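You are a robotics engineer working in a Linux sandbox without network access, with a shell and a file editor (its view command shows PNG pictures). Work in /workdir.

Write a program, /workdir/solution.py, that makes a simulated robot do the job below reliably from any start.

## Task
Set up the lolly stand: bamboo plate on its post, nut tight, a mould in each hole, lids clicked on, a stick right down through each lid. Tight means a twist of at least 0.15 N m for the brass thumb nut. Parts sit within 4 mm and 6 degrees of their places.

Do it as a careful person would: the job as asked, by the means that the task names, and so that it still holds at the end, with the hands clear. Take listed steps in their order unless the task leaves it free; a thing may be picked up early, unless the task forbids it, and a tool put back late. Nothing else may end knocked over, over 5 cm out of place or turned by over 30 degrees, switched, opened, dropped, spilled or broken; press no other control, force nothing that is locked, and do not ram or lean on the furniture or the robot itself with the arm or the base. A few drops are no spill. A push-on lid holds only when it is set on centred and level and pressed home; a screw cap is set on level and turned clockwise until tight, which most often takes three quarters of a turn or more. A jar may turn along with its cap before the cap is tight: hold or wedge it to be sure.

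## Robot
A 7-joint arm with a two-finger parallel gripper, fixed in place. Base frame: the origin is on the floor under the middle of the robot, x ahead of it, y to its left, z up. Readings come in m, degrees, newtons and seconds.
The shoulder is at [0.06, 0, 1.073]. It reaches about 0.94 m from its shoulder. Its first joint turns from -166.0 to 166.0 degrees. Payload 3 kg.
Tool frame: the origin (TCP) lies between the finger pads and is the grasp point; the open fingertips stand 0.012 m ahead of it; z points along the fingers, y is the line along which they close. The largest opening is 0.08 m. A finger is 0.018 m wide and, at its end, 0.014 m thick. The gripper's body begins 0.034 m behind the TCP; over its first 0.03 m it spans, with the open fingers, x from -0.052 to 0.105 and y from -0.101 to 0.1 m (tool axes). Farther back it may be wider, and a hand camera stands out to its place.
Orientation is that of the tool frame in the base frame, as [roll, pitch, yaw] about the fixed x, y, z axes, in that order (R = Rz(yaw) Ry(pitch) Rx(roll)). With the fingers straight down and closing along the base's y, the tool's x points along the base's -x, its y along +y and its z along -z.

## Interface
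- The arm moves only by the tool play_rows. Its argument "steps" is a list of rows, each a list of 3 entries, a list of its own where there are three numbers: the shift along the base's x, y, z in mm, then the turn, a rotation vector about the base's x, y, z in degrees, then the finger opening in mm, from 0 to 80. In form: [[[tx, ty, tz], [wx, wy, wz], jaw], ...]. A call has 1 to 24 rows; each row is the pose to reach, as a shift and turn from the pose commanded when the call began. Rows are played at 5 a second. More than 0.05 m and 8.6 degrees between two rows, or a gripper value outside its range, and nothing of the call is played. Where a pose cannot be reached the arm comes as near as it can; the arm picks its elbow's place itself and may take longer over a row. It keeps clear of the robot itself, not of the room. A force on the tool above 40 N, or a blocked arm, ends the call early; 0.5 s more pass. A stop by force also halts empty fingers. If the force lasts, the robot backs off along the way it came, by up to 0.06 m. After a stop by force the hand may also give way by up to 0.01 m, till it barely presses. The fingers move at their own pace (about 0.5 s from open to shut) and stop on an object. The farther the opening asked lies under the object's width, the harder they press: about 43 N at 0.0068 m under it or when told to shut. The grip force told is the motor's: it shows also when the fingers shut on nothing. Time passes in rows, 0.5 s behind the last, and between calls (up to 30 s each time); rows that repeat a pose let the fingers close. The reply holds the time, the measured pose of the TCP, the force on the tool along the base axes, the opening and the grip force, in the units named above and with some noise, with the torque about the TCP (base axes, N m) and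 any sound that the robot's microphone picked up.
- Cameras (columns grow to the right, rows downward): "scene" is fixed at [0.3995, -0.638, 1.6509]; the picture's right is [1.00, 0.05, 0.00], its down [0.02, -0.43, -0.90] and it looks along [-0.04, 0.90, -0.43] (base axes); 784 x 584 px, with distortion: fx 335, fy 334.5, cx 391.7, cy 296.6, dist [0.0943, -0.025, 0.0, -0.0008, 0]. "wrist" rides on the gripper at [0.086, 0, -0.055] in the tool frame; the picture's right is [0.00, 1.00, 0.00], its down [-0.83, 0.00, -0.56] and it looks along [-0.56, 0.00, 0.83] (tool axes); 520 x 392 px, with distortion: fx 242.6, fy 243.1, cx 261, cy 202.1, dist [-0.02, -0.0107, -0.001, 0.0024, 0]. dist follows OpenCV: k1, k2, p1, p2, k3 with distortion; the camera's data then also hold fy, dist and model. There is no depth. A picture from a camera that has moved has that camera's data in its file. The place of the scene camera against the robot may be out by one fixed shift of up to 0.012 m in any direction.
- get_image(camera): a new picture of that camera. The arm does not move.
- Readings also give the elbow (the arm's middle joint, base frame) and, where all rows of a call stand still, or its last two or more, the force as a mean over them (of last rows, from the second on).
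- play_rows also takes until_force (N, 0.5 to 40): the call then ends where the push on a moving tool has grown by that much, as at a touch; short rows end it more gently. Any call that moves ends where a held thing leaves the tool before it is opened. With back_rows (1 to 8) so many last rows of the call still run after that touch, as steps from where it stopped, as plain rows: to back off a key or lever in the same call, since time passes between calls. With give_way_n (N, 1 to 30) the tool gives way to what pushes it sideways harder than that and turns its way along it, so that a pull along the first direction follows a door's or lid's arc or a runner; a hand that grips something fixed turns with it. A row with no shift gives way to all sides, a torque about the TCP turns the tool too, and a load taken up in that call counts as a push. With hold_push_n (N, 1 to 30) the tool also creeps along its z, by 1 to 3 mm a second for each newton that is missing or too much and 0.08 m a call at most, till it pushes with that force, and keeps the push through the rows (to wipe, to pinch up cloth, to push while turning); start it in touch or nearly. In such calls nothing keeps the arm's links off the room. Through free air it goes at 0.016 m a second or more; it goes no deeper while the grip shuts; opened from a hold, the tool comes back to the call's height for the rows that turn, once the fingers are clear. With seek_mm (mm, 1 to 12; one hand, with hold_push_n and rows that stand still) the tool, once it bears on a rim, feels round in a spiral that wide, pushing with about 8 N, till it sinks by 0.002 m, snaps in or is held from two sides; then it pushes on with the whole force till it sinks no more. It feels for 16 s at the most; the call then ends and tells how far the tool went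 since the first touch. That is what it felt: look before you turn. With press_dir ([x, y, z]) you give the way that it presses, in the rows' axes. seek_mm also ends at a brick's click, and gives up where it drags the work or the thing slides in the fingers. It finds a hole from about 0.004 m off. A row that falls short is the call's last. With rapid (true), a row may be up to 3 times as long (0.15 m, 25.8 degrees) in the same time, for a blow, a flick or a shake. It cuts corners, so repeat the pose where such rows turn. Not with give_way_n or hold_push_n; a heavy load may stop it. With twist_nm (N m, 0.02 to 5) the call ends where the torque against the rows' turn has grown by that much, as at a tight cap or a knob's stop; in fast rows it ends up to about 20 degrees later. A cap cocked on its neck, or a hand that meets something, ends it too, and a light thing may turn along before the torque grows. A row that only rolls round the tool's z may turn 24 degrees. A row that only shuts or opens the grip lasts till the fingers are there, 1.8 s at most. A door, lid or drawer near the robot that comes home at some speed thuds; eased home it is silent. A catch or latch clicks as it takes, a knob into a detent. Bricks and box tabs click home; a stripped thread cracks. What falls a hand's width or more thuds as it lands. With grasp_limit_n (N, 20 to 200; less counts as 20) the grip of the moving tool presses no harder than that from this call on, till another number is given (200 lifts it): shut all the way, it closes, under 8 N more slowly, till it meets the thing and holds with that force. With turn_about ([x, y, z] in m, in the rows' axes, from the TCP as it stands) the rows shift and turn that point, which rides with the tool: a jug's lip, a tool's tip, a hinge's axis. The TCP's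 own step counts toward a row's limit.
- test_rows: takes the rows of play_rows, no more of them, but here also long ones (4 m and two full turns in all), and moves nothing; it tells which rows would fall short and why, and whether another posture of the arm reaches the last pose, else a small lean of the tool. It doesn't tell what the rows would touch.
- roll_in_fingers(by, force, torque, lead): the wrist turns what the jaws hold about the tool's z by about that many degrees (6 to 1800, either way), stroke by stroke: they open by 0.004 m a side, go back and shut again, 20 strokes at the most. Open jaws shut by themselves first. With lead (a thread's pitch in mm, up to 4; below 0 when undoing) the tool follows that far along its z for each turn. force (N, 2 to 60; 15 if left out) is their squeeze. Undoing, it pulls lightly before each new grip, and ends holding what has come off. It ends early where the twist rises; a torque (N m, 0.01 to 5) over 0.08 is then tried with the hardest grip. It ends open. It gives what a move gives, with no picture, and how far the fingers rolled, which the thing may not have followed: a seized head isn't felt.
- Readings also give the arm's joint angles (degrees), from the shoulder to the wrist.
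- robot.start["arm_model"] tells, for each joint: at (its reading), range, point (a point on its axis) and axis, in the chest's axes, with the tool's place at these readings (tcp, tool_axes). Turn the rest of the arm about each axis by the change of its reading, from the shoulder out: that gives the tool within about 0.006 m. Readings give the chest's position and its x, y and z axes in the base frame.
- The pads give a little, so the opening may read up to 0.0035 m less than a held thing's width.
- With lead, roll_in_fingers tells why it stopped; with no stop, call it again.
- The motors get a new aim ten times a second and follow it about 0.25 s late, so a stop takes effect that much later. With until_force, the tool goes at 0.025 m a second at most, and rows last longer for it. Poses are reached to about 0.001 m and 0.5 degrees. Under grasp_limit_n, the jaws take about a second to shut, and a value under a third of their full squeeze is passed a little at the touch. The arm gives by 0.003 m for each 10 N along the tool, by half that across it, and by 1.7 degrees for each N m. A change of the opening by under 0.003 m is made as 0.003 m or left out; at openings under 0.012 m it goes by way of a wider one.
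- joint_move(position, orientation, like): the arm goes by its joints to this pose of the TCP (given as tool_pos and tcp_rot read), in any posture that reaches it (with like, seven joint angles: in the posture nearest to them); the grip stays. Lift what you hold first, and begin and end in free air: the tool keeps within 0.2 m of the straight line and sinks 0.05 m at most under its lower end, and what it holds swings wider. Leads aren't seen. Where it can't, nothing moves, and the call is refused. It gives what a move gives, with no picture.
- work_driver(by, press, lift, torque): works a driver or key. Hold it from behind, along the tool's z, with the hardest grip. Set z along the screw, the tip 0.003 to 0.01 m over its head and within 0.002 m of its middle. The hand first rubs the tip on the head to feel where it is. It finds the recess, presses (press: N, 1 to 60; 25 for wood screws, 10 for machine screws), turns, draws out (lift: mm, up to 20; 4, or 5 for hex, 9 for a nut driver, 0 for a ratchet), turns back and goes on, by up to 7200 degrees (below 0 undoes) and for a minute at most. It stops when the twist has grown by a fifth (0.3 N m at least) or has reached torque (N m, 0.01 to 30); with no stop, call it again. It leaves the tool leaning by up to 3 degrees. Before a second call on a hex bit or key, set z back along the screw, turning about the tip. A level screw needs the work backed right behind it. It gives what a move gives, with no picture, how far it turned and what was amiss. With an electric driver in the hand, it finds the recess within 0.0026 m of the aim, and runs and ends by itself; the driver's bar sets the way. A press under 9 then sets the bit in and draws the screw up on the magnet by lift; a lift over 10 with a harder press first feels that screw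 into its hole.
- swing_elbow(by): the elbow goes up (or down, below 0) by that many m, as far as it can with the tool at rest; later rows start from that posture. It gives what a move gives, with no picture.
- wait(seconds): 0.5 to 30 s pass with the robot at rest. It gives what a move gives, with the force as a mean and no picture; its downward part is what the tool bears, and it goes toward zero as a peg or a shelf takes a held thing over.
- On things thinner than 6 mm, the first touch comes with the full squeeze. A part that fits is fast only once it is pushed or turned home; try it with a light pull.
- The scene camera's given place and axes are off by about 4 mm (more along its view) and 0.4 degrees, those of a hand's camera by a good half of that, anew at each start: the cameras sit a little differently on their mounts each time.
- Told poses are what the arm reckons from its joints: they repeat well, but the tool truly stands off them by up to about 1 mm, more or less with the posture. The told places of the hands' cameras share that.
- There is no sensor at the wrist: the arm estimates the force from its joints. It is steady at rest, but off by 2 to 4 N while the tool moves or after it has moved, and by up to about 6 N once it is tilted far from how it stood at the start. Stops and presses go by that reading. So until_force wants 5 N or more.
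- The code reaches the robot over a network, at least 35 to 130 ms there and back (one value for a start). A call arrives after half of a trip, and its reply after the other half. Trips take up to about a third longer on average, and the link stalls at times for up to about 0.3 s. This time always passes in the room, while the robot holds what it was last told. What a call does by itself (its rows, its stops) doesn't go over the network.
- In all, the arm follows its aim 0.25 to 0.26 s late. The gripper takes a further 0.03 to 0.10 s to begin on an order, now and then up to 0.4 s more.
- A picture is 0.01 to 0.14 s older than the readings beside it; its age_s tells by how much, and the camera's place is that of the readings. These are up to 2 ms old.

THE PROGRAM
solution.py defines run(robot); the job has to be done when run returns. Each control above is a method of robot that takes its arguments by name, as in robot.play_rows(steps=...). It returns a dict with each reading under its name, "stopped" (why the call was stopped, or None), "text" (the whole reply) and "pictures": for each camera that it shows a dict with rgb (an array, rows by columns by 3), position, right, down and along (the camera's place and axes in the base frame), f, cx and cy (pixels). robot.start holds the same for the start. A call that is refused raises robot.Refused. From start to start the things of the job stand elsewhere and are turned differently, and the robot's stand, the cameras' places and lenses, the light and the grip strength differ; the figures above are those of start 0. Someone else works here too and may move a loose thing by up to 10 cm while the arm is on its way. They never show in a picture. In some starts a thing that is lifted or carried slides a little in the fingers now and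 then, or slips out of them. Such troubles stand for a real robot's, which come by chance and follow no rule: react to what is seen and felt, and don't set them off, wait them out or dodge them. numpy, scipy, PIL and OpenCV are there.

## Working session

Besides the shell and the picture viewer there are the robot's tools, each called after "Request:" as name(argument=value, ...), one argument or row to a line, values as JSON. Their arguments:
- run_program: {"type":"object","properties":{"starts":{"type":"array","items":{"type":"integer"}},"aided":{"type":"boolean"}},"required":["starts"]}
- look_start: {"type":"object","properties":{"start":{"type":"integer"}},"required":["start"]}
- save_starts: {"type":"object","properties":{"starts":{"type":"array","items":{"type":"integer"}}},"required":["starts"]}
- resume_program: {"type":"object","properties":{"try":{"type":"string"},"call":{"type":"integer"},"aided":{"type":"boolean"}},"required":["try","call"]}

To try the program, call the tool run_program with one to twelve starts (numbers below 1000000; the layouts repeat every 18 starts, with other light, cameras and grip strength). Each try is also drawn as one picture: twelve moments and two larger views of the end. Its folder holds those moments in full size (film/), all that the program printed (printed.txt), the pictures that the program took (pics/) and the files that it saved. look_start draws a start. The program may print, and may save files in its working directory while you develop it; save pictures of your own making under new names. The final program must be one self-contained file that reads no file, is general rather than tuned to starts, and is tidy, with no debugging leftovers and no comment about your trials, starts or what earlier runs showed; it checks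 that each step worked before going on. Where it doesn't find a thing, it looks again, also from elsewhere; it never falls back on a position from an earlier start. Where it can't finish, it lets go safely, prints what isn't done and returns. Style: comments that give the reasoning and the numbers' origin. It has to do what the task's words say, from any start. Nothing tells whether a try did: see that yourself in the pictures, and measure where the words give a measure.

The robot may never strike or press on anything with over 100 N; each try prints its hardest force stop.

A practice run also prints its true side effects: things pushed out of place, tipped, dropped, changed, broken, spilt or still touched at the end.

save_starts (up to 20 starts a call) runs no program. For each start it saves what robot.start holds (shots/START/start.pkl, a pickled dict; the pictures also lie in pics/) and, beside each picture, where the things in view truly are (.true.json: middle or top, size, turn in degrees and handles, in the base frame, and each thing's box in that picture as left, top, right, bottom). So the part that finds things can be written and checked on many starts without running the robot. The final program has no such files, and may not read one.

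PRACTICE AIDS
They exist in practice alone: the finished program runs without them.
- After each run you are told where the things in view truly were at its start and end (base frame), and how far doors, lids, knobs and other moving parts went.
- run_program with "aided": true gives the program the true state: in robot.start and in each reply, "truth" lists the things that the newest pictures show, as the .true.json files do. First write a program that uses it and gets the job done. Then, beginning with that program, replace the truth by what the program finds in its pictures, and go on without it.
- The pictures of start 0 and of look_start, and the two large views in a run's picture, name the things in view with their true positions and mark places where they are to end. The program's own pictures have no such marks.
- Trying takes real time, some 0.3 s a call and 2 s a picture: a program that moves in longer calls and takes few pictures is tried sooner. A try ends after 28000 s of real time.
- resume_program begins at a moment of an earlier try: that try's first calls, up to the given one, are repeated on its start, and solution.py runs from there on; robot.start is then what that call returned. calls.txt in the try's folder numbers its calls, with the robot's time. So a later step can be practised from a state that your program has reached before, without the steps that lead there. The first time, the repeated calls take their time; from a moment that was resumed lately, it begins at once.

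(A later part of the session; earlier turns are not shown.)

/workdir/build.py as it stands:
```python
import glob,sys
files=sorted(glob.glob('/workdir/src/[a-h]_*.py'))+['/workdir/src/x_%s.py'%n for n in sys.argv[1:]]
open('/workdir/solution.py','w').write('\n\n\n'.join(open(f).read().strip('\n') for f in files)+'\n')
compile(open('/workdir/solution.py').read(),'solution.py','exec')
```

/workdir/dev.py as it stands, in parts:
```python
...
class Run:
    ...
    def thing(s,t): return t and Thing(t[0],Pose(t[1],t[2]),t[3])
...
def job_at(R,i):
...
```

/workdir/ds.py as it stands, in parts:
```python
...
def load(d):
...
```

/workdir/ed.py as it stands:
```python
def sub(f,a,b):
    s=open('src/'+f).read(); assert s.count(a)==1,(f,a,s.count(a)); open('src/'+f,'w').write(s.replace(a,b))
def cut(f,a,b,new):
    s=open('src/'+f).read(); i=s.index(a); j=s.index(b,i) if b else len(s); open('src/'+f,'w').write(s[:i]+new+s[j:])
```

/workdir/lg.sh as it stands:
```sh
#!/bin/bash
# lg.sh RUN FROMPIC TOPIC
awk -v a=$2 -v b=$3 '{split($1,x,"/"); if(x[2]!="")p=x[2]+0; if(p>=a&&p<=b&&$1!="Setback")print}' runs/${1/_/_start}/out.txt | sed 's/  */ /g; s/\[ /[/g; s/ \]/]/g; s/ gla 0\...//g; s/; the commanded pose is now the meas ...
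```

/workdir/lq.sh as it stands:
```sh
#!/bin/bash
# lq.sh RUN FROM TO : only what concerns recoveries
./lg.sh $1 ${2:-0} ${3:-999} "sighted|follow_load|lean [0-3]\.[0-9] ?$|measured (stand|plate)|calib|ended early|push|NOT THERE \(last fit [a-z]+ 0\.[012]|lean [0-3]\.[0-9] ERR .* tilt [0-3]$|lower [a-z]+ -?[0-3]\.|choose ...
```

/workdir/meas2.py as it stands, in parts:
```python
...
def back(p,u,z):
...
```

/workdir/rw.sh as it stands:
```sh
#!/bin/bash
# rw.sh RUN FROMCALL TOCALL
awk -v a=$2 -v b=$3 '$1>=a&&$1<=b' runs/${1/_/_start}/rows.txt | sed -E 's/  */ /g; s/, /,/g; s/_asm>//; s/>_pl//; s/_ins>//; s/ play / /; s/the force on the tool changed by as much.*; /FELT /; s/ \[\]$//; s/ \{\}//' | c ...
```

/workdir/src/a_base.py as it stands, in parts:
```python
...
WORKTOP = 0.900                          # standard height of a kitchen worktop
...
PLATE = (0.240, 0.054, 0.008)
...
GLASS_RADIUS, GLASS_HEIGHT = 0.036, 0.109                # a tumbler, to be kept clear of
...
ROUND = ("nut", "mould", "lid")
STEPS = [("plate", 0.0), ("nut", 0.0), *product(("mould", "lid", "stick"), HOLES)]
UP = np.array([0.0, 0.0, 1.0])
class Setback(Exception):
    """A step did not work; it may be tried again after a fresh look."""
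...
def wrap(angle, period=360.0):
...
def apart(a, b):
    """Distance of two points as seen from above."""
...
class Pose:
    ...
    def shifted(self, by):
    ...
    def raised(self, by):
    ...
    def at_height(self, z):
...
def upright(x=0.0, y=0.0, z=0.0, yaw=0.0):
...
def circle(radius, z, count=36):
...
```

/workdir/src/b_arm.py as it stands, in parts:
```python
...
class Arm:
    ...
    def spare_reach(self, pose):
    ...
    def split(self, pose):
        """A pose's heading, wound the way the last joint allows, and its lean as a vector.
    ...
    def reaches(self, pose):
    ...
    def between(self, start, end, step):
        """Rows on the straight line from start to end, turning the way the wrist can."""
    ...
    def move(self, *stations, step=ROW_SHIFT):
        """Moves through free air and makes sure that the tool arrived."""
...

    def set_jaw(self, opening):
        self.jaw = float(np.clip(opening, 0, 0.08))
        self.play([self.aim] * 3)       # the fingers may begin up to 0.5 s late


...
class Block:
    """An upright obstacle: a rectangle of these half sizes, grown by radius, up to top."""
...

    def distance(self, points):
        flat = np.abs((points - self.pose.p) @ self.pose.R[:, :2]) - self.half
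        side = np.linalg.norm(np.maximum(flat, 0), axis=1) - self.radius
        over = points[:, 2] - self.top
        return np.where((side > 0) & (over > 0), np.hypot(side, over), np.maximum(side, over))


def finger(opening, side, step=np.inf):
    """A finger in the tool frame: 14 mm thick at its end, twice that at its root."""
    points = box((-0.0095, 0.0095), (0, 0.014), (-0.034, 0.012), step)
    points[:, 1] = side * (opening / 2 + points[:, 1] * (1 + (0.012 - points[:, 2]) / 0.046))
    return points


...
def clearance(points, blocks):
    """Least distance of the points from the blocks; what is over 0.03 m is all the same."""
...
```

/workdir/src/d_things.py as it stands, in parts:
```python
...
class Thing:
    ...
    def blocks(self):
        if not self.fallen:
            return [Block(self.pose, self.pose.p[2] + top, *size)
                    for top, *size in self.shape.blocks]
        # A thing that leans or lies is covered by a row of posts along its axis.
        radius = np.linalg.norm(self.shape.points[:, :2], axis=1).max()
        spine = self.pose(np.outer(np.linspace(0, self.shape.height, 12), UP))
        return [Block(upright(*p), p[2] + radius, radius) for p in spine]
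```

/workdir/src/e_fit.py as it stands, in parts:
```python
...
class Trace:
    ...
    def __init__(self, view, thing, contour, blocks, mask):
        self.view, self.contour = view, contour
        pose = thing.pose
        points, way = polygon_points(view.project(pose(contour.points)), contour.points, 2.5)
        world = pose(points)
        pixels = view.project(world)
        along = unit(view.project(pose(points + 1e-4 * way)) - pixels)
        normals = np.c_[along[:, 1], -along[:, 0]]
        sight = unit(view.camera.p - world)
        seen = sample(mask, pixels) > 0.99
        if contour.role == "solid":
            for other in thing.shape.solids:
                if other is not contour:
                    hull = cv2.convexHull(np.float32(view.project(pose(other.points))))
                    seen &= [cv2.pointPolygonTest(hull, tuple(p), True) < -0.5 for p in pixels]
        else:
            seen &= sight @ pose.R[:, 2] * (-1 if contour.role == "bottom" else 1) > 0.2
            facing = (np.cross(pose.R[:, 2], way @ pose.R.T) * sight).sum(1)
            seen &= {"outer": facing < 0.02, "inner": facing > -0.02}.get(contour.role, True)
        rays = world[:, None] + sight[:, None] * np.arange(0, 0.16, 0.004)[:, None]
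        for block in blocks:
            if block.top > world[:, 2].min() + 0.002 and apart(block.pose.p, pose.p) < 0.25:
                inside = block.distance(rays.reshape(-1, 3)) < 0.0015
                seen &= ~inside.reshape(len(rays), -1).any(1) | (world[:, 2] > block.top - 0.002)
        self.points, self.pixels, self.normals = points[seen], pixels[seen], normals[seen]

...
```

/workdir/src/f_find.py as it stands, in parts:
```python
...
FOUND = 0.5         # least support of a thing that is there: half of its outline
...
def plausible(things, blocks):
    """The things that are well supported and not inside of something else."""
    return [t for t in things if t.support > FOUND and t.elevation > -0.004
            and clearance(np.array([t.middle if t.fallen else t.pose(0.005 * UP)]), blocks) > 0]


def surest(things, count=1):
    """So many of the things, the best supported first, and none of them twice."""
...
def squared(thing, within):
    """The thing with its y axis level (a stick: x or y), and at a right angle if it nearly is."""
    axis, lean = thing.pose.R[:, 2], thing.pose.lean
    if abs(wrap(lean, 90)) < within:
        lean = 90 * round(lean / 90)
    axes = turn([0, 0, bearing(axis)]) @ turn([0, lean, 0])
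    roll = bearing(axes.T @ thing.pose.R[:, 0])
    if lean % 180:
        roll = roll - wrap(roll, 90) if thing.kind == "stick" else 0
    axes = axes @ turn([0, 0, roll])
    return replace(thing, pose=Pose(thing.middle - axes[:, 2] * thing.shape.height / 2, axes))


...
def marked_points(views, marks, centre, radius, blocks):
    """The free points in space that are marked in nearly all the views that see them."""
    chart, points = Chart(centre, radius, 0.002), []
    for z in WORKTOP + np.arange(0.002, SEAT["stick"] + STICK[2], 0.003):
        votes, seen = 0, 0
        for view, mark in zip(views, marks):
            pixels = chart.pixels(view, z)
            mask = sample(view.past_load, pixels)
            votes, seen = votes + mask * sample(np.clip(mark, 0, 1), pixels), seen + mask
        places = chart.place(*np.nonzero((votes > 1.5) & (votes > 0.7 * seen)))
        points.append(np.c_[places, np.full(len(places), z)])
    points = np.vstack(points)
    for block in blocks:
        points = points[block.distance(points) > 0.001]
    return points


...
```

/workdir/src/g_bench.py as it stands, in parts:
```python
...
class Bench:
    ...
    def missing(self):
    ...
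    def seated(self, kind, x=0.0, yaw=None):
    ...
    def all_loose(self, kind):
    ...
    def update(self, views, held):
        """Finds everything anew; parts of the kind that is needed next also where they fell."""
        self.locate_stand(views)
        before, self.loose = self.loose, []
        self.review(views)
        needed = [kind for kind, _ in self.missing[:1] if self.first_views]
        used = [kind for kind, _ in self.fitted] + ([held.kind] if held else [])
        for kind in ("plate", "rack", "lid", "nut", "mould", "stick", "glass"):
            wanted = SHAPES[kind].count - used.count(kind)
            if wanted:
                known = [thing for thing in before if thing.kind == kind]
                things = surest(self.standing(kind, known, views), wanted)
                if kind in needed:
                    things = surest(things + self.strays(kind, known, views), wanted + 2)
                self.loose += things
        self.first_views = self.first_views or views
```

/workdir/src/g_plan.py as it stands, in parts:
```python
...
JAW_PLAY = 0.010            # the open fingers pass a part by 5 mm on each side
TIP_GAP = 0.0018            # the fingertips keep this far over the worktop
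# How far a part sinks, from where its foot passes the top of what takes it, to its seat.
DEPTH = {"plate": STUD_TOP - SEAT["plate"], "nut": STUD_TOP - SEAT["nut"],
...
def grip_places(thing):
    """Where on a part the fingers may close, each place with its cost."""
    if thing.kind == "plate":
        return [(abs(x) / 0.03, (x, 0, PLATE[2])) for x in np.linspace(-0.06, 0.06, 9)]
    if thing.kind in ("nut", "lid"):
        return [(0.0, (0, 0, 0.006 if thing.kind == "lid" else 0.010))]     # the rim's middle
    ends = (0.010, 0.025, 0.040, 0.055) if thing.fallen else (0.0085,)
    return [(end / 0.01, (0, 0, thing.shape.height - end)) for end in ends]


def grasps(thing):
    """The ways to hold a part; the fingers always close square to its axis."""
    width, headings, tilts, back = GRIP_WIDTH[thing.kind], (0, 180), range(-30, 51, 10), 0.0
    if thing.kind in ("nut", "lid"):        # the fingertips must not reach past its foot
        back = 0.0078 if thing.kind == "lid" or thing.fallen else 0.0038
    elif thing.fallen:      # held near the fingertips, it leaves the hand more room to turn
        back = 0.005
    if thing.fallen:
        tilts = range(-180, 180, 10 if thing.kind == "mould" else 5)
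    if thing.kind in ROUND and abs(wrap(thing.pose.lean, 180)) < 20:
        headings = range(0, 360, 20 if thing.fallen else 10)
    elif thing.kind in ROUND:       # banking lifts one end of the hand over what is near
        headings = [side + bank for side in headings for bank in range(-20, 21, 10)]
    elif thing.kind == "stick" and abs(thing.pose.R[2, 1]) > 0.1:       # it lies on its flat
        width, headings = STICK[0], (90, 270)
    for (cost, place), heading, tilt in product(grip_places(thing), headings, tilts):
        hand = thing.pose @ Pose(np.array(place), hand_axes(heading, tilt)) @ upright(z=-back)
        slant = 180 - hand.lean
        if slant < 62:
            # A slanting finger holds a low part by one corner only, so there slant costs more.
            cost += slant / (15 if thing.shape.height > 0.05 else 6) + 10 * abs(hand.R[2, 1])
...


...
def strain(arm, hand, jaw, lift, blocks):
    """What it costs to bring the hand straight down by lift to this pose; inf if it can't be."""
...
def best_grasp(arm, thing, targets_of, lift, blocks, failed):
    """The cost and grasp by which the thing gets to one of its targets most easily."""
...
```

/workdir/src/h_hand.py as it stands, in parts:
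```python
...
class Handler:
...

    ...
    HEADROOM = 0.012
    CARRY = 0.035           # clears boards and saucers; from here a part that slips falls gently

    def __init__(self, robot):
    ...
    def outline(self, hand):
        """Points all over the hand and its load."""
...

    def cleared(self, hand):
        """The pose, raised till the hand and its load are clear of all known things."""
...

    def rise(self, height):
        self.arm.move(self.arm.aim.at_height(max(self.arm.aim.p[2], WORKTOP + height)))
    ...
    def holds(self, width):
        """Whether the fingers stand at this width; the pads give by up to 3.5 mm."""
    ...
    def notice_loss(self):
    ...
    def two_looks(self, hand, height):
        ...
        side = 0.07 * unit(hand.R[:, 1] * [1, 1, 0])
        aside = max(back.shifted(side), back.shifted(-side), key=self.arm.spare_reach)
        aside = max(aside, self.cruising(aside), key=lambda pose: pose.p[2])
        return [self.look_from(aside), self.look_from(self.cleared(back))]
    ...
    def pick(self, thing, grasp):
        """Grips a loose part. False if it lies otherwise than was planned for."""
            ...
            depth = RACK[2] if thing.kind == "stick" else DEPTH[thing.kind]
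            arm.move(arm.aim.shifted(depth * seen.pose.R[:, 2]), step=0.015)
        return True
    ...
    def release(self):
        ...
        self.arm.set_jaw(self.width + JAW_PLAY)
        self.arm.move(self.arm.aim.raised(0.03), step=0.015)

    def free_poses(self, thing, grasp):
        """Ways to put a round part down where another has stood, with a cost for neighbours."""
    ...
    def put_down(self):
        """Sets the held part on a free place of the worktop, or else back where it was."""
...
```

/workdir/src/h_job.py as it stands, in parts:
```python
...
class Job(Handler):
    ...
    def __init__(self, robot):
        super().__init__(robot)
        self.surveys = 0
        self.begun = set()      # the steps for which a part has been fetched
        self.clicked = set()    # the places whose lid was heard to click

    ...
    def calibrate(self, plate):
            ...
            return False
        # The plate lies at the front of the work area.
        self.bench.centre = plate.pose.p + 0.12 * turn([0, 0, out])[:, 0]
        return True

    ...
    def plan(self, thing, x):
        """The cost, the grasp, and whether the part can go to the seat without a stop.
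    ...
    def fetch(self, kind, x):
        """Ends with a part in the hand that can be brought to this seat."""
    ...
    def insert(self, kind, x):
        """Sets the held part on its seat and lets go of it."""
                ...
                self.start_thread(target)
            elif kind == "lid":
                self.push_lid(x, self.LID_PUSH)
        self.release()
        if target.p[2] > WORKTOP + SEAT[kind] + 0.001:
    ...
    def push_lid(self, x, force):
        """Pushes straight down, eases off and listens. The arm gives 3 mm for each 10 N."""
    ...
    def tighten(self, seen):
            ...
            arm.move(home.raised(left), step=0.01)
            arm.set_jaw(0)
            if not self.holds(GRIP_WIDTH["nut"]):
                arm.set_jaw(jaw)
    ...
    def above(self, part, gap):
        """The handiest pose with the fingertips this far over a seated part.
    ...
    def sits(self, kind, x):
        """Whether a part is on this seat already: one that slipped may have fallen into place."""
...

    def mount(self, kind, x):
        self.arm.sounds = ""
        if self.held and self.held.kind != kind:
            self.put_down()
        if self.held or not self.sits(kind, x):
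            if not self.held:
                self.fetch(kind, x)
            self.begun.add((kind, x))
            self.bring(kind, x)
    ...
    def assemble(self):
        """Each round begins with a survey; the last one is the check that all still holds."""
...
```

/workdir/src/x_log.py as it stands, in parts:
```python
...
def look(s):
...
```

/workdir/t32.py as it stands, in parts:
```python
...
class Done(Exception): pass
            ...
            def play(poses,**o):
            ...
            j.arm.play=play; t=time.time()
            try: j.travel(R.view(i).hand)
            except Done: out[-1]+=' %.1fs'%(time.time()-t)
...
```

Request:
resume_program(
  try="020_start27",
  call=259,
)

```text
start 27: the program ran to its end; ended at 426 s after 7 calls; force stops 0; side effects: none; picture: runs/024_start27/film.png
truly, at the start (base frame, m): lolly stand middle [0.338, 0.485, 0.933], turned -45.0 degrees; bamboo plate middle [0.271, 0.398, 0.904], turned -52.0 degrees; lolly mould middle [0.216, 0.623, 0.939], turned -26.0 degrees; lolly stick middle [0.606, 0.32, 0.967], turned 45.0 degrees; lolly mould middle [0.138, 0.678, 0.939], turned 118.0 degrees; lolly stick middle [0.583, 0.343, 0.967], turned 45.0 degrees; lolly mould middle [0.388, 0.71, 0.939], turned -16.0 degrees; lolly stick middle [0.555, 0.371, 0.967], turned 45.0 degrees; lolly mould middle [0.187, 0.729, 0.939], turned -23.0 degrees; lolly stick middle [0.53, 0.396, 0.967], turned 45.0 degrees; brass thumb nut middle [0.121, 0.521, 0.907], turned 108.0 degrees; slotted lid middle [0.406, 0.283, 0.911], turned -54.0 degrees; slotted lid middle [0.42, 0.205, 0.911], turned -62.0 degrees; slotted lid middle [0.472, 0.324, 0.911], turned -34.0 degrees; slotted lid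 middle [0.533, 0.231, 0.911], turned -34.0 degrees
truly, at the end (base frame, m): lolly stand middle [0.339, 0.484, 0.933], turned -45.0 degrees; bamboo plate middle [0.339, 0.484, 0.95], turned -45.0 degrees; lolly mould middle [0.368, 0.454, 0.949], turned 62.0 degrees; lolly mould middle [0.309, 0.514, 0.949], turned -12.0 degrees; lolly mould middle [0.274, 0.55, 0.949], turned 22.0 degrees; brass thumb nut middle [0.339, 0.484, 0.961], turned 91.0 degrees; drinking glass middle [0.484, 0.64, 0.955], turned -45.0 degrees
-1.6  0.6  0. ] -0.1 lean 0.0 
[ 273.8  549.1 1170.1] 420.2
```

```bash
cd /workdir && cat > code_slow.txt <<'EOF'
_m = arm.move
arm.move = lambda *s, step=0.045: _m(*s, step=0.015 if job.held else step)
EOF
cat code_light.txt >> code_slow.txt; python mk_res.py 020_25 23 "$(cat code_slow.txt)"; cat runs/024_start27/rows.txt | cut -c1-140 | head -3;  ./rw.sh 020_27 258 260 140
```

```text
call 60
1 play _run>bring>two_looks>travel>move><lambda> {'grasp_limit_n': 20} 21 417.0 [0.255, 0.4814, 1.0643] [179.9, 0.1, -15.7] [1.5, 0.0, -0.8]
2 PIC 0 _run>bring>two_looks
3 play _run>bring>two_looks>travel>move><lambda> {'grasp_limit_n': 20} 13 420.2 [0.274, 0.549, 1.0687] [180.0, 0.1, -15.7] [0.6, -1.0, -1.0]
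258 fetch>pick>close_on>set_jaw 3 412.2 [0.1367,0.6727,0.9694] [179.9,0.1,-19.7] [0.4,-2.4,-0.7] -0.05 0.0342 [59.7,31.1,28.5,94.0,-16.5,59.
259 PIC 80 fetch>pick
260 bring>two_looks>travel>move 21 414.9 [0.2009,0.5693,1.0317] [-179.9,0.0,-17.6] [-0.4,-1.3,-0.4] -0.03 0.0 [46.2,10.1,31.3,113.4,-6.1,58.
```

Request:
resume_program(
  try="020_start25",
  call=60,
)

```text
start 25: the program ran to its end; ended at 109 s after 4 calls; force stops 0; side effects: none; picture: runs/025_start25/film.png
truly, at the start (base frame, m): lolly stand middle [0.361, 0.551, 0.933], turned -47.0 degrees; bamboo plate middle [0.254, 0.425, 0.904], turned -41.0 degrees; lolly mould middle [0.119, 0.601, 0.939], turned -35.0 degrees; lolly stick middle [0.571, 0.356, 0.967], turned 45.0 degrees; lolly mould middle [0.084, 0.666, 0.939], turned 152.0 degrees; lolly stick middle [0.548, 0.379, 0.967], turned 45.0 degrees; lolly mould middle [0.261, 0.706, 0.939], turned 119.0 degrees; lolly stick middle [0.52, 0.406, 0.967], turned 45.0 degrees; lolly mould middle [0.153, 0.696, 0.939], turned -126.0 degrees; lolly stick middle [0.494, 0.432, 0.967], turned 45.0 degrees; brass thumb nut middle [0.187, 0.609, 0.907], turned 162.0 degrees; slotted lid middle [0.374, 0.299, 0.911], turned -41.0 degrees; slotted lid middle [0.438, 0.256, 0.911], turned -63.0 degrees; slotted lid middle [0.389, 0.402, 0.911], turned -45.0 degrees; slotted lid middle [0.462, 0.353, 0.911], turned -67.0 degrees
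truly, at the end (base frame, m): lolly stand middle [0.361, 0.551, 0.933], turned -47.0 degrees; bamboo plate middle [0.361, 0.552, 0.95], turned -47.0 degrees; lolly mould middle [0.119, 0.601, 0.939], turned -35.0 degrees; lolly stick middle [0.571, 0.356, 0.967], turned 45.0 degrees; lolly mould middle [0.084, 0.666, 0.939], turned 152.0 degrees; lolly stick middle [0.548, 0.379, 0.967], turned 45.0 degrees; lolly mould middle [0.261, 0.706, 0.939], turned 119.0 degrees; lolly stick middle [0.52, 0.406, 0.967], turned 45.0 degrees; lolly mould middle [0.153, 0.696, 0.939], turned -126.0 degrees; lolly stick middle [0.494, 0.432, 0.967], turned 45.0 degrees; brass thumb nut middle [0.262, 0.453, 0.907], turned 117.0 degrees; slotted lid middle [0.374, 0.299, 0.911], turned -41.0 degrees; slotted lid middle [0.438, 0.256, 0.911], turned -63.0 degrees; slotted lid middle [0.389, 0.402, 0.911], turned -45.0 degrees; slotted lid middle [0.462, 0.353, 0.911], turned -67.0 degrees; drinking glass middle [0.449, 0.675, 0.955], turned -45.0 degrees
se is now the measured one) []
[ 314.7  499.4 1170.1] 102.9
```

```bash
cd /workdir && python mk_res.py 020_32 98 "$(cat code_slow.txt)"
```

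```text
call 313
```

Request:
resume_program(
  try="020_start32",
  call=313,
)

```text
start 32: the program ran to its end; ended at 509 s after 4 calls; force stops 0; side effects: none; picture: runs/026_start32/film.png
truly, at the start (base frame, m): lolly stand middle [0.329, 0.42, 0.933], turned -46.0 degrees; bamboo plate middle [0.209, 0.361, 0.904], turned -42.0 degrees; lolly mould middle [0.339, 0.567, 0.939], turned 59.0 degrees; lolly stick middle [0.571, 0.285, 0.967], turned 45.0 degrees; lolly mould middle [0.126, 0.662, 0.939], turned -10.0 degrees; lolly stick middle [0.548, 0.308, 0.967], turned 45.0 degrees; lolly mould middle [0.261, 0.595, 0.939], turned 51.0 degrees; lolly stick middle [0.52, 0.336, 0.967], turned 45.0 degrees; lolly mould middle [0.082, 0.62, 0.939], turned 130.0 degrees; lolly stick middle [0.494, 0.361, 0.967], turned 45.0 degrees; brass thumb nut middle [0.037, 0.546, 0.907], turned 124.0 degrees; slotted lid middle [0.349, 0.208, 0.911], turned -28.0 degrees; slotted lid middle [0.448, 0.178, 0.911], turned -42.0 degrees; slotted lid middle [0.439, 0.292, 0.911], turned -66.0 degrees; slotted lid middle [0.522, 0.252, 0.911], turned -51.0 degrees; drinking glass middle [0.449, 0.605, 0.955], turned -45.0 degrees
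truly, at the end (base frame, m): lolly stand middle [0.329, 0.42, 0.933], turned -46.0 degrees; bamboo plate middle [0.329, 0.419, 0.95], turned -46.0 degrees; lolly mould middle [0.392, 0.352, 0.949], turned 33.0 degrees; lolly stick middle [0.571, 0.285, 0.967], turned 45.0 degrees; lolly mould middle [0.299, 0.45, 0.949], turned -66.0 degrees; lolly stick middle [0.548, 0.308, 0.967], turned 45.0 degrees; lolly mould middle [0.359, 0.388, 0.949], turned -5.0 degrees; lolly stick middle [0.52, 0.336, 0.967], turned 45.0 degrees; lolly mould middle [0.264, 0.486, 0.949], turned 74.0 degrees; lolly stick middle [0.494, 0.361, 0.967], turned 45.0 degrees; brass thumb nut middle [0.329, 0.42, 0.961], turned 104.0 degrees; slotted lid middle [0.392, 0.352, 0.991], turned 44.0 degrees; slotted lid middle [0.359, 0.388, 0.991], turned -135.0 degrees; slotted lid middle [0.441, 0.29, 0.911], turned -66.0 degrees; slotted lid middle [0.403, 0.309, 0.916], turned 164.0 degrees; dried date middle [0.501, 0.492, 0.915], turned -50.0 degrees
truly, parts that move: kitchen scale tare button slides from 0 (shut) to 2 (open) mm: -0 at the start, -0 to -0 on the way, -0 at the end
se is now the measured one) []
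[ 432.7  297.9 1169.9] 502.9
```

```bash
cd /workdir && cp -r src src_020 && cat > /tmp/e.py <<'EOF'
import sys; sys.path.insert(0,'/workdir')
from ed import *
# --- blocks: the true body for looking, the column for the hand
cut('b_arm.py','''    def distance(self, points):''','''def finger(''','''    def beside(self, points):
        """The points' distances from the block as seen from above."""
        flat = np.abs((points - self.pose.p) @ self.pose.R[:, :2]) - self.half
        return np.linalg.norm(np.maximum(flat, 0), axis=1) - self.radius

    def distance(self, points):
        """The hand comes from above, so here the room under the block counts as taken too."""
        side, over = self.beside(points), points[:, 2] - self.top
        return np.where((side > 0) & (over > 0), np.hypot(side, over), np.maximum(side, over))

    def contains(self, points, margin=0.0):
        return (self.distance(points) <= margin) & (points[:, 2] > self.pose.p[2] - margin)


''')
sub('d_things.py','''[Block(upright(*p), p[2] + radius, radius) for p in spine]''','''[Block(upright(*p).raised(-radius), p[2] + radius, radius) for p in spine]''')
sub('e_fit.py','''block.distance(rays.reshape(-1, 3)) < 0.0015''','''block.contains(rays.reshape(-1, 3), 0.0015)''')
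sub('f_find.py','''    return [t for t in things if t.support > FOUND and t.elevation > -0.004
            and clearance(np.array([t.middle if t.fallen else t.pose(0.005 * UP)]), blocks) > 0]
''','''    def free(thing):
        core = thing.middle if thing.fallen else thing.pose(0.005 * UP)
        return not any(block.contains(core[None])[0] for block in blocks)

    return [t for t in things if t.support > FOUND and t.elevation > -0.004 and free(t)]
''')
sub('f_find.py','''points[block.distance(points) > 0.001]''','''points[~block.contains(points, 0.001)]''')
# --- grip
sub('b_arm.py','''    def set_jaw(self, opening):
        self.jaw = float(np.clip(opening, 0, 0.08))
        self.play([self.aim] * 3)       # the fingers may begin up to 0.5 s late
''','''    def set_jaw(self, opening, gently=False):
        """Opens or shuts the fingers, which may begin up to 0.5 s late."""
        self.jaw = float(np.clip(opening, 0, 0.08))
        self.play([self.aim] * 3, grasp_limit_n=20 if gently else 200)      # the least, or none
''')
sub('h_hand.py','''        arm.set_jaw(0)
        if not self.holds(width):''','''        arm.set_jaw(0, gently=thing.kind in ROUND)      # a hard grip shoots a slipping one away
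        if not self.holds(width):''')
sub('h_job.py','''            elif kind == "lid":
                self.push_lid(x, self.LID_PUSH)''','''            elif kind == "lid":
                arm.set_jaw(0)
                self.push_lid(x, self.LID_PUSH)''')
# --- route
cut('h_hand.py','''    def cleared(self, hand):''','''    def rise(''','''    def lacking(self, hand):
        """How far the hand has to rise, or may sink, to pass all known things with its load."""
        points = self.outline(hand)
        return self.HEADROOM + max(
            (block.top - points[block.beside(points) < self.HEADROOM, 2].min(initial=np.inf)
             for block in self.bench.blocks()), default=-np.inf)

    def cleared(self, hand):
        return hand.raised(max(0, self.lacking(hand)))

    def cruising(self, hand):
        """The pose at its travelling height. The empty hand goes far, so it keeps glass-high."""
        floor = WORKTOP + (self.CARRY if self.held else GLASS_HEIGHT + self.HEADROOM)
        return hand.raised(max(floor - self.outline(hand)[:, 2].min(), self.lacking(hand)))

    def route(self, *stations):
        """A way up, through these stations and down: its heights summed up, and its corners."""
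        start, goal = self.arm.aim, stations[-1]
        way, top = [start], goal.p[2]
        for station in stations:
            way += self.arm.between(way[-1], station, 0.02)[:-1] + [station]
        needs = np.array([self.cruising(pose).p[2] for pose in way])
        needs = top + 0.008 * np.ceil((needs - top) / 0.008 - 0.1)      # few steps, not many
        needs = np.maximum(needs[:-1], needs[1:] if self.held else needs.max())
        levels = np.minimum(np.maximum.accumulate(needs), np.maximum.accumulate(needs[::-1])[::-1])
        levels = np.maximum(levels, min(start.p[2], top))
        corners = [start.at_height(levels[0])] if levels[0] > start.p[2] + 0.001 else []
        for pose, before, after in zip(way[1:], levels, levels[1:]):
            if before != after or pose in stations:
                corners += [pose.at_height(level) for level in dict.fromkeys((before, after))]
        if levels[-1] > top or (self.held and levels[-1] < top):
            corners.append(goal.at_height(levels[-1]))
        lengths = [apart(a.p, b.p) for a, b in zip(way, way[1:])]
        foot = self.outline(goal)[:, 2].min() - top - WORKTOP
        return np.dot(lengths, (levels + foot) ** 2), corners + [goal]

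    def travel(self, goal):
        """A load goes slowly and low, and rather round things on the near side than over them."""
        arm, routes = self.arm, [self.route(goal)]
        if self.held and apart(goal.p, arm.aim.p) > 0.1:
            routes += [self.route(via, goal) for via in map(goal.shifted, circle(0.08, 0, 12))
                       if arm.reaches(via) and arm.spare_reach(via) > arm.spare_reach(goal)]
        arm.move(*min(routes, key=lambda route: route[0])[1],
                 step=self.GENTLY if self.held else arm.ROW_SHIFT)

''')
sub('h_hand.py','''    CARRY = 0.035           # clears boards and saucers; from here a part that slips falls gently
''','''    CARRY = 0.035           # clears boards and saucers, which are not searched for
    GENTLY = 0.015          # a row's length with a load: 75 mm a second
''')
sub('h_hand.py','''        aside = max(back.shifted(side), back.shifted(-side), key=self.arm.spare_reach)
''','''        aside = max(back.shifted(side), back.shifted(-side), key=lambda pose: (
            min(self.arm.spare_reach(pose), 0.04), -apart(pose.p, self.arm.aim.p)))
''')
sub('h_hand.py','''seen.pose.R[:, 2]), step=0.015)''','''seen.pose.R[:, 2]), step=self.GENTLY)''')
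sub('h_hand.py','''self.arm.aim.raised(0.03), step=0.015)''','''self.arm.aim.raised(0.03), step=self.GENTLY)''')
# --- nut under the plate
sub('f_find.py','''    if lean % 180:
''','''    if lean % 180 and thing.kind != "plate":
''')
sub('g_bench.py','''        needed = [kind for kind, _ in self.missing[:1] if self.first_views]
''','''        needed = ["nut"] + [kind for kind, _ in self.missing[:1]] if self.first_views else []
''')
sub('h_job.py','''        # The plate lies at the front of the work area.
''','''        # The plate lies at the front of the work area.
        self.plate_rest = plate.pose
''')
sub('h_job.py','''        self.surveys = 0
''','''        self.surveys = 0
        self.plate_rest = None  # where the plate lay at first
''')
sub('h_job.py','''    def mount(self, kind, x):
        self.arm.sounds = ""
        if self.held and self.held.kind != kind:
            self.put_down()
        if self.held or not self.sits(kind, x):
            if not self.held:
                self.fetch(kind, x)
''','''    def make_way(self, kind):
        """A nut that has slipped may be under the plate. Then that comes off, and the nut out."""
        bench, plate, nuts = self.bench, self.bench.seated("plate"), self.bench.all_loose("nut")
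        if kind == "plate" and any(clearance(nut.body, plate.blocks) < 0.01 for nut in nuts):
            self.fetch("nut", 0.0)
            self.put_down()
        elif (kind == "nut" and (kind, 0.0) in self.begun
              and not any(self.plan(nut, 0.0)[1] for nut in surest(nuts))):
            grasp = best_grasp(self.arm, plate, lambda *_: [(0.0, self.plate_rest)], 0.03,
                               bench.blocks(but=plate), self.failed)[1]
            if grasp and self.pick(plate, grasp):
                bench.fitted, self.begun, self.origin = {}, set(), self.plate_rest
                self.put_down()
                raise Setback("the plate had to come off for the nut")

    def mount(self, kind, x):
        self.arm.sounds = ""
        if self.held and self.held.kind != kind:
            self.put_down()
        if self.held or not self.sits(kind, x):
            if not self.held:
                self.make_way(kind)
                self.fetch(kind, x)
''')
EOF
python /tmp/e.py && python build.py log && sed -i 's/try: j.travel(R.view(i).hand)/j.misreading=None\n            try: j.bring(j.held.kind,j.bench.missing[0][1])/' t32.py && OMP_NUM_THREADS=1 python t32.py 020_32 020_27 020_20 020_35
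```

```text
020_32 nut 1233333333333333456666666689aa 0.2s | mou 12333333334677777778888888899 0.2s | mou 12333333333333333356899 0.2s | mou 123333333333333334677777777899 0.2s | mou 1233333333333333333346777777899 0.2s | lid 12444444445555556666788889abcc 0.0s | lid 12444444445689999999aaaaaabccccccccbbbbbccc 0.2s | lid 12456899999aaaabbbbbccccccccccccccccbbbbbaaaaabcc 0.2s
020_27 nut 123333333333333456666666689aa 0.2s | mou 1233333467777777777788888888899 0.2s | mou 1233333333333467777777777777777899 0.3s | mou 123333333333333334677777899 0.3s | mou 1233333333333333356899 0.2s | lid 124555555555566666777788889abcc 0.2s | lid 124444444444455556666677777778888888888abcc 0.2s | lid 12444444444444444444444444555555556888889abcc 0.3s | lid 1244444444567777789999999aaaaaabbbbbbbbaaaaaa99999888888888888889abcc 0.3s
020_20 nut 12333333334566666689aa 0.2s | mou 123333333333333333467777778888888899 0.2s | mou 12333333333333333333334677777899 0.2s | mou 123333333333334677777899 0.2s | mou 12333333333333333334677777899 0.2s | lid 12444444444455556666788889abcc 0.2s | lid 12444444567777789999999999aaaaaabbbbbbbccc 0.2s | lid 124444456666677777778888889aaaaabbbbbbccccccbbbbbbaaaaabcc 0.2s | lid 12457777777789aaaaaabbbbbbaaaaa9999988888888888888889abcc 0.2s
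020_35 nut 1245688889999999988887666666666666689aa 0.3s | mou 12333333333333333346777777888888899 0.2s | mou 123333333333467777899 0.1s | mou 1233333333333333333333333334677777899 0.3s | mou 1233333333333356899 0.0s | lid 1244444455555555556666788889abcc 0.2s | lid 124444444444444455555555677777777888889abcc 0.2s | lid 12457777789aaaabcccccccccbbbbaaaaaaa98888889abcc 0.2s | lid 1245688888888899999998888888888888888888888888889abcc 0.3s
```

```bash
cd /workdir && cat > code_a.txt <<'EOF'
job.notice_loss(); v = job.look(); v.rgb[:] = 1; b.first_views = [v]
job.plate_rest = upright(0.254, 0.425, 0.9, -41); job.begun = {('plate', 0.0), ('nut', 0.0)}
del STEPS[3:]; job.ATTEMPTS = 4
job.assemble()
EOF
python mk_res.py 020_25 23 "$(cat code_a.txt)"
```

```text
call 60
```

Request:
resume_program(
  try="020_start25",
  call=61,
  aided=true,
)

```text
start 25: the program ran to its end; ended at 245 s after 86 calls; force stops 0; side effects: none; picture: runs/027_start25/film.png
truly, at the start (base frame, m): lolly stand middle [0.361, 0.551, 0.933], turned -47.0 degrees; bamboo plate middle [0.254, 0.425, 0.904], turned -41.0 degrees; lolly mould middle [0.119, 0.601, 0.939], turned -35.0 degrees; lolly stick middle [0.571, 0.356, 0.967], turned 45.0 degrees; lolly mould middle [0.084, 0.666, 0.939], turned 152.0 degrees; lolly stick middle [0.548, 0.379, 0.967], turned 45.0 degrees; lolly mould middle [0.261, 0.706, 0.939], turned 119.0 degrees; lolly stick middle [0.52, 0.406, 0.967], turned 45.0 degrees; lolly mould middle [0.153, 0.696, 0.939], turned -126.0 degrees; lolly stick middle [0.494, 0.432, 0.967], turned 45.0 degrees; brass thumb nut middle [0.187, 0.609, 0.907], turned 162.0 degrees; slotted lid middle [0.374, 0.299, 0.911], turned -41.0 degrees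; slotted lid middle [0.438, 0.256, 0.911], turned -63.0 degrees; slotted lid middle [0.389, 0.402, 0.911], turned -45.0 degrees; slotted lid middle [0.462, 0.353, 0.911], turned -67.0 degrees
truly, at the end (base frame, m): lolly stand middle [0.361, 0.551, 0.933], turned -47.0 degrees; bamboo plate middle [0.361, 0.552, 0.95], turned -47.0 degrees; lolly mould middle [0.119, 0.601, 0.939], turned -35.0 degrees; lolly stick middle [0.571, 0.356, 0.967], turned 45.0 degrees; lolly stick middle [0.548, 0.379, 0.967], turned 45.0 degrees; lolly mould middle [0.261, 0.706, 0.939], turned 119.0 degrees; lolly stick middle [0.52, 0.406, 0.967], turned 45.0 degrees; lolly mould middle [0.153, 0.696, 0.939], turned -126.0 degrees; lolly stick middle [0.494, 0.432, 0.967], turned 45.0 degrees; brass thumb nut middle [0.362, 0.521, 0.917], turned 77.0 degrees; slotted lid middle [0.374, 0.299, 0.911], turned -41.0 degrees; slotted lid middle [0.438, 0.256, 0.911], turned -63.0 degrees; slotted lid middle [0.389, 0.402, 0.911], turned -45.0 degrees; slotted lid middle [0.462, 0.353, 0.911], turned -67.0 degrees; drinking glass middle [0.449, 0.675, 0.955], turned -45.0 degrees; dried date middle [0.501, 0.563, 0.915], turned -50.0 degrees
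truly, parts that move: kitchen scale tare button slides from 0 (shut) to 2 (open) mm: -0 at the start, -0 to -0 on the way, -0 at the end
n")
<run_path>.Setback: the same step has failed too often
```

```bash
cd /workdir && ./lg.sh 027_25 0 999 "sighted|follow_load ERR" | cut -c1-140 | head -50
```

```text
18/8 survey rac 0.86 lid 0.94 lid 0.93 lid 0.93 lid 0.90 mou 0.87 mou 0.85 mou 0.85 mou 0.82 sti 0.68 sti 0.64 sti 0.57 sti 0.43
 ! the nut NOT THERE (last fit nut 0.14)
 ! no loose nut can be seen and gripped (last fit nut 0.14)
Setback: no loose nut can be seen and gripped
40/18 survey rac 0.90 lid 0.94 lid 0.94 lid 0.91 lid 0.89 mou 0.86 mou 0.83 mou 0.83 mou 0.78 sti 0.74 sti 0.56 sti 0.55 sti 0.53
 ! the nut NOT THERE (last fit nut 0.15)
 ! no loose nut can be seen and gripped (last fit nut 0.15)
Setback: no loose nut can be seen and gripped
61/28 survey rac 0.87 lid 0.95 lid 0.94 lid 0.93 lid 0.93 nutF5@8 0.80 mou 0.89 mou 0.84 mou 0.83 mou 0.78 sti 0.71 sti 0.55 sti 0.43 sti 0.
 ! the nut NOT THERE (last fit nut 0.13)
 ! no loose nut can be seen and gripped (last fit nut 0.13)
Setback: no loose nut can be seen and gripped
82/38 survey rac 0.87 lid 0.95 lid 0.93 lid 0.93 lid 0.90 nutF6@7 0.76 mou 0.88 mou 0.86 mou 0.83 mou 0.80 sti 0.69 sti 0.68 sti 0.60 sti 0.
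 ! the nut NOT THERE (last fit nut 0.14)
 ! no loose nut can be seen and gripped (last fit nut 0.14)
Setback: no loose nut can be seen and gripped
 ! the same step has failed too often (last fit nut 0.14)
Traceback (most recent call last):
 File "solution.py", line 2051, in run
 try: _run(Logged(robot))
 ~~~~^^^^^^^^^^^^^^^
 File "solution.py", line 2066, in _run
 job.assemble()
 ~~~~~~~~~~~~^^
 File "solution.py", line 1957, in assemble
 raise Setback("the same step has failed too often")
<run_path>.Setback: the same step has failed too often
```

```bash
cd /workdir && cat > /tmp/e.py <<'EOF'
import sys; sys.path.insert(0,'/workdir')
from ed import *
sub('g_plan.py','''    if thing.kind in ("nut", "lid"):        # the fingertips must not reach past its foot
        back = 0.0078 if thing.kind == "lid" or thing.fallen else 0.0038
''','''    if thing.kind in ("plate", "nut", "lid"):       # the fingertips must not reach past its foot
        back = 0.012 + TIP_GAP - (0.006 if thing.fallen else RIM[thing.kind])
''')
sub('g_plan.py','''        return [(abs(x) / 0.03, (x, 0, PLATE[2])) for x in np.linspace(-0.06, 0.06, 9)]
    if thing.kind in ("nut", "lid"):
        return [(0.0, (0, 0, 0.006 if thing.kind == "lid" else 0.010))]     # the rim's middle
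''','''        return [(abs(x) / 0.03, (x, 0, RIM["plate"])) for x in np.linspace(-0.06, 0.06, 9)]
    if thing.kind in RIM:
        return [(0.0, (0, 0, RIM[thing.kind]))]
''')
sub('g_plan.py','''if thing.kind in ("plate", "nut", "lid"):       # the''','''if thing.kind in RIM:       # the''')
sub('g_plan.py','''# How far a part sinks,''','''RIM = {"plate": PLATE[2], "nut": 0.010, "lid": 0.006}       # how high the flat parts are gripped
# How far a part sinks,''')
sub('h_job.py','''            grasp = best_grasp(self.arm, plate, lambda *_: [(0.0, self.plate_rest)], 0.03,
                               bench.blocks(but=plate), self.failed)[1]
            if grasp and self.pick(plate, grasp):
                bench.fitted, self.begun, self.origin = {}, set(), self.plate_rest
''','''            swing = self.plate_rest.yaw - plate.pose.yaw
            rest = self.plate_rest @ upright(yaw=wrap(swing, 180) - swing)
            grasp = best_grasp(self.arm, plate, lambda *_: [(0.0, rest)], 0.03,
                               bench.blocks(but=plate), self.failed)[1]
            if grasp and self.pick(plate, grasp):
                bench.fitted, self.begun, self.origin = {}, set(), rest
''')
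EOF
python /tmp/e.py; python mk_res.py 020_25 23 "$(cat code_a.txt)"
```

```text
call 60
```

Request:
resume_program(
  try="020_start25",
  call=61,
  aided=true,
)

```text
start 25: the program ran to its end; ended at 765 s after 359 calls; force stops 0; side effects: none; picture: runs/028_start25/film.png
truly, at the start (base frame, m): lolly stand middle [0.361, 0.551, 0.933], turned -47.0 degrees; bamboo plate middle [0.254, 0.425, 0.904], turned -41.0 degrees; lolly mould middle [0.119, 0.601, 0.939], turned -35.0 degrees; lolly stick middle [0.571, 0.356, 0.967], turned 45.0 degrees; lolly mould middle [0.084, 0.666, 0.939], turned 152.0 degrees; lolly stick middle [0.548, 0.379, 0.967], turned 45.0 degrees; lolly mould middle [0.261, 0.706, 0.939], turned 119.0 degrees; lolly stick middle [0.52, 0.406, 0.967], turned 45.0 degrees; lolly mould middle [0.153, 0.696, 0.939], turned -126.0 degrees; lolly stick middle [0.494, 0.432, 0.967], turned 45.0 degrees; brass thumb nut middle [0.187, 0.609, 0.907], turned 162.0 degrees; slotted lid middle [0.374, 0.299, 0.911], turned -41.0 degrees; slotted lid middle [0.438, 0.256, 0.911], turned -63.0 degrees; slotted lid middle [0.389, 0.402, 0.911], turned -45.0 degrees; slotted lid middle [0.462, 0.353, 0.911], turned -67.0 degrees
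truly, at the end (base frame, m): lolly stand middle [0.361, 0.551, 0.933], turned -47.0 degrees; bamboo plate middle [0.361, 0.551, 0.95], turned -47.0 degrees; lolly mould middle [0.119, 0.601, 0.939], turned -35.0 degrees; lolly stick middle [0.571, 0.356, 0.967], turned 45.0 degrees; lolly mould middle [0.084, 0.666, 0.939], turned 152.0 degrees; lolly stick middle [0.548, 0.379, 0.967], turned 45.0 degrees; lolly mould middle [0.423, 0.483, 0.949], turned 91.0 degrees; lolly stick middle [0.52, 0.406, 0.967], turned 45.0 degrees; lolly mould middle [0.153, 0.696, 0.939], turned -126.0 degrees; lolly stick middle [0.494, 0.432, 0.967], turned 45.0 degrees; brass thumb nut middle [0.361, 0.551, 0.961], turned -87.0 degrees; slotted lid middle [0.374, 0.299, 0.911], turned -41.0 degrees; slotted lid middle [0.438, 0.256, 0.911], turned -63.0 degrees; slotted lid middle [0.389, 0.402, 0.911], turned -45.0 degrees; slotted lid middle [0.462, 0.353, 0.911], turned -67.0 degrees; dried date middle [0.501, 0.563, 0.915], turned -50.0 degrees
truly, parts that move: kitchen scale tare button slides from 0 (shut) to 2 (open) mm: -0 at the start, -0 to -0 on the way, -0 at the end
 0.60 sti 0.59 sti 0.48 gla 0.74 gla 0.60 gla 0.60 gla 0.51
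```

```bash
cd /workdir && ./lg.sh 028_25 0 999 "sighted|follow_load ERR" | sed -E '/survey/s/ (rac|lid|sti|mou|pla) 0\.[0-9]+//g' | cut -c1-120 | head -50
```

```text
18/8 survey
 ! the nut NOT THERE (last fit nut 0.14)
26/12 measured plate 0.96 moved [0.2 -0.1 0.6] -0.1 lean 0.4 ERR [0.1 -0.1 0.6] yaw 0.3 tilt 0
29/12 close_on dz -0.1 open 52.8
32/12 lower plate 0.6 [0.2, -0.6, -0.7]
34/12 put_down PUT lean 0 hand [0. 0. 0.]
 ! the plate had to come off for the nut (last fit plate 0.96)
Setback: the plate had to come off for the nut
52/20 survey nutF174@9 0.91
52/20 choose nut F174 [362 521 917] head 100 lean [0 0 0] at -12 DRAG [-51 -29 0]
56/22 measured nut 0.91 moved [0.3 -0.7 0.5] 35.6 lean 174.5 ERR [-0.1 0. 1.3] yaw 0.0 tilt 180
 ! the nut had to be drawn clear first (last fit nut 0.91)
Setback: the nut had to be drawn clear first
76/30 survey nutF150@1 0.94
76/30 choose nut F150 [338 509 913] head 208 lean [-10 4 0] at 2 MOVE
81/32 measured nut 0.91 moved [0.9 0.3 0.9] -1.3 lean 151.2 ERR [0.4 0.2 1.7] yaw 0.0 tilt 148
84/32 close_on dz -0.2 open 26.2
89/33 lower nut 0.3 [-0.1, 0.2, 0.1]
91/33 put_down PUT lean 90 hand [-0. 55. 0.]
91/33 choose nut F90 [187 608 913] head 143 lean [-10 -30 0] at 6 MOVE
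96/35 measured nut 0.91 moved [-0.5 1.1 0.] 1.1 lean 90.0 ERR [-0.4 1.1 -0.9] yaw 0.0 tilt 90
99/35 close_on dz -0.4 open 26.2
102/36 lower nut -0.2 [-0.8, -1.3, -0.1]
104/36 put_down PUT lean 90 hand [0. -30. 0.]
104/36 choose nut F90 [187 608 913] head 120 lean [0 -30 0] at 6 MOVE
108/38 measured nut 0.91 moved [0.6 0.7 0.] 0.8 lean 90.0 ERR [-0.3 0.6 -0.9] yaw 0.0 tilt 90
111/38 close_on dz 0.5 open 26.4
114/39 lower nut 0.4 [-0.4, -1.1, 0.6]
116/39 put_down PUT lean 90 hand [0. -30. 0.]
116/39 choose nut F90 [187 608 913] head 120 lean [0 -30 0] at 6 MOVE
120/41 measured nut 0.91 moved [-2.2 -1.4 0.] 1.0 lean 90.0 ERR [-0.1 0.6 -0.9] yaw 0.0 tilt 90
123/41 close_on dz -0.3 open 25.5
126/42 lower nut -0.5 [-1.6, -1.5, 0.3]
128/42 put_down PUT lean 90 hand [0. -30. 0.]
128/42 choose nut F90 [187 608 913] head 120 lean [0 -30 0] at 6 MOVE
132/44 measured nut 0.91 moved [0.9 -0.9 0.] -2.5 lean 90.0 ERR [0. 0. 0.1] yaw 0.0 tilt 90
135/44 close_on dz 0.3 open 25.7
138/45 lower nut 0.3 [-1.5, -1.1, 2.0]
140/45 put_down PUT lean 90 hand [-0. -30. 0.]
140/45 choose nut F90 [187 608 913] head 120 lean [0 -30 0] at 6 MOVE
144/47 measured nut 0.90 moved [0.1 0.7 0.] 1.8 lean 90.0 ERR [0.2 0.7 0.1] yaw 0.0 tilt 90
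147/47 close_on dz 0.1 open 25.5
150/48 lower nut -0.1 [-0.2, -1.6, -0.3]
152/48 put_down PUT lean 90 hand [-0. -30. 0.]
152/48 choose nut F90 [187 608 913] head 120 lean [0 -30 0] at 6 MOVE
156/50 measured nut 0.91 moved [1.1 -1.1 0.] -2.1 lean 90.0 ERR [0.2 -0.1 0.1] yaw 0.0 tilt 90
159/50 close_on dz 0.3 open 25.5
162/51 lower nut 0.3 [-1.0, -0.3, 0.3]
164/51 put_down PUT lean 90 hand [0. -30. 0.]
164/51 choose nut F90 [187 608 913] head 120 lean [0 -30 0] at 6 MOVE
```

```bash
cd /workdir && ./lq.sh 028_25 51 999 | cut -c1-100 | head -30; cat > t33.py <<'EOF'
from dev import *
R=Run('028_25'); j=job_at(R,40); t=j.bench.all_loose('nut')[0]
print(t.pose.lean,t.middle,j.bench.vacated)
blocks=j.bench.blocks(but=t); n=0
for g in grasps(t):
    s=strain(j.arm,t.pose@g.hand,g.width+JAW_PLAY,.05,blocks)
    P=[(c,p) for c,p in j.free_poses(t,g) if p.lean<45]
    if P:
        S=[(strain(j.arm,p@g.hand,g.width+JAW_PLAY,.03,blocks),j.arm.reaches(p@g.hand)) for c,p in P]
        print(np.round(j.arm.split(t.pose@g.hand)[0]),j.arm.split(t.pose@g.hand)[1].round(),'pick %.1f'%s,j.arm.reaches(t.pose@g.hand),len(P),'reach',sum(r for _,r in S),'best %.1f'%min(s for s,_ in S))
EOF
OMP_NUM_THREADS=1 python t33.py | head -30
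```

```text
51 put_down PUT lean 90 hand [0. -30. 0.]
51 choose nut F90 [187 608 913] head 120 lean [0 -30 0] at 6 MOVE
53 measured nut 0.91 moved [-0.1 0.7 0.] 0.8 lean 90.0 ERR [-0. 0.7 0.1] tilt 90
54 put_down PUT lean 90 hand [-0. -30. 0.]
 ! the nut does not come to lie handily 0.69
Setback: the nut does not come to lie handily
62 survey nutF90@0 0.89
69 OK ('plate', 0.0)
69 choose nut F90 [186 609 913] head 122 lean [-10 -25 0] at 6 MOVE
71 measured nut 0.91 moved [0.2 -0.4 0.] -0.6 lean 90.0 ERR [-0.3 0.1 0.1] tilt 90
72 put_down PUT lean 90 hand [0. -25. 0.]
72 choose nut F90 [254 425 913] head 140 lean [0 55 0] at 16 MOVE
74 measured nut 0.88 moved [0.6 1.3 0.] 0.5 lean 90.0 ERR [-0.4 0.7 -0.9] tilt 90
75 put_down PUT lean 0 hand [0. -35. 0.]
81 lower nut 5.7 [-1.3, -1.1, 2.4]
87 OK ('nut', 0.0)
95 OK ('mould', -0.093)
103 surveyTraceback (most recent call last):
  File "/workdir/t33.py", line 2, in <module>
    R=Run('028_25'); j=job_at(R,40); t=j.bench.all_loose('nut')[0]
  File "/workdir/dev.py", line 33, in __init__
    d=d if d.startswith('runs') else 'runs/'+d.replace('_','_start'); s.d=d; s.L=ds.load(d); s.S={}
                                                                                 ~~~~~~~^^^
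  File "/workdir/ds.py", line 7, in load
    assert len(f)==len(log),(len(f),len(log))
           ^^^^^^^^^^^^^^^^
AssertionError: (103, 104)
```

```bash
cd /workdir && cat ds.py; ls runs/028_start25/pics | head -4;  ls runs/028_start25/pics | tail -2; ls runs/020_start25/pics | head -5
```

```text
import json,glob,cv2,numpy as np
def load(d):
    log=json.load(open(d+'/log.json')); f=sorted(glob.glob(d+'/pics/*_wrist.json'),key=lambda p:int(p.split('/')[-1].split('_')[0]))[1:]
    out=[]
    for e,j in zip(log,f):
        p={k:(np.array(v) if isinstance(v,list) else v) for k,v in json.load(open(j)).items()}; e['pic']=p; e['file']=j[:-4]+'png'; out.append(e)
    assert len(f)==len(log),(len(f),len(log))
    return out
def rgb(e): return cv2.imread(e['file'])[:,:,::-1].copy()
077_wrist.json
077_wrist.png
081_wrist.json
081_wrist.png
466_wrist.json
466_wrist.png
000_scene.json
000_scene.png
000_wrist.json
000_wrist.png
002_wrist.json
```

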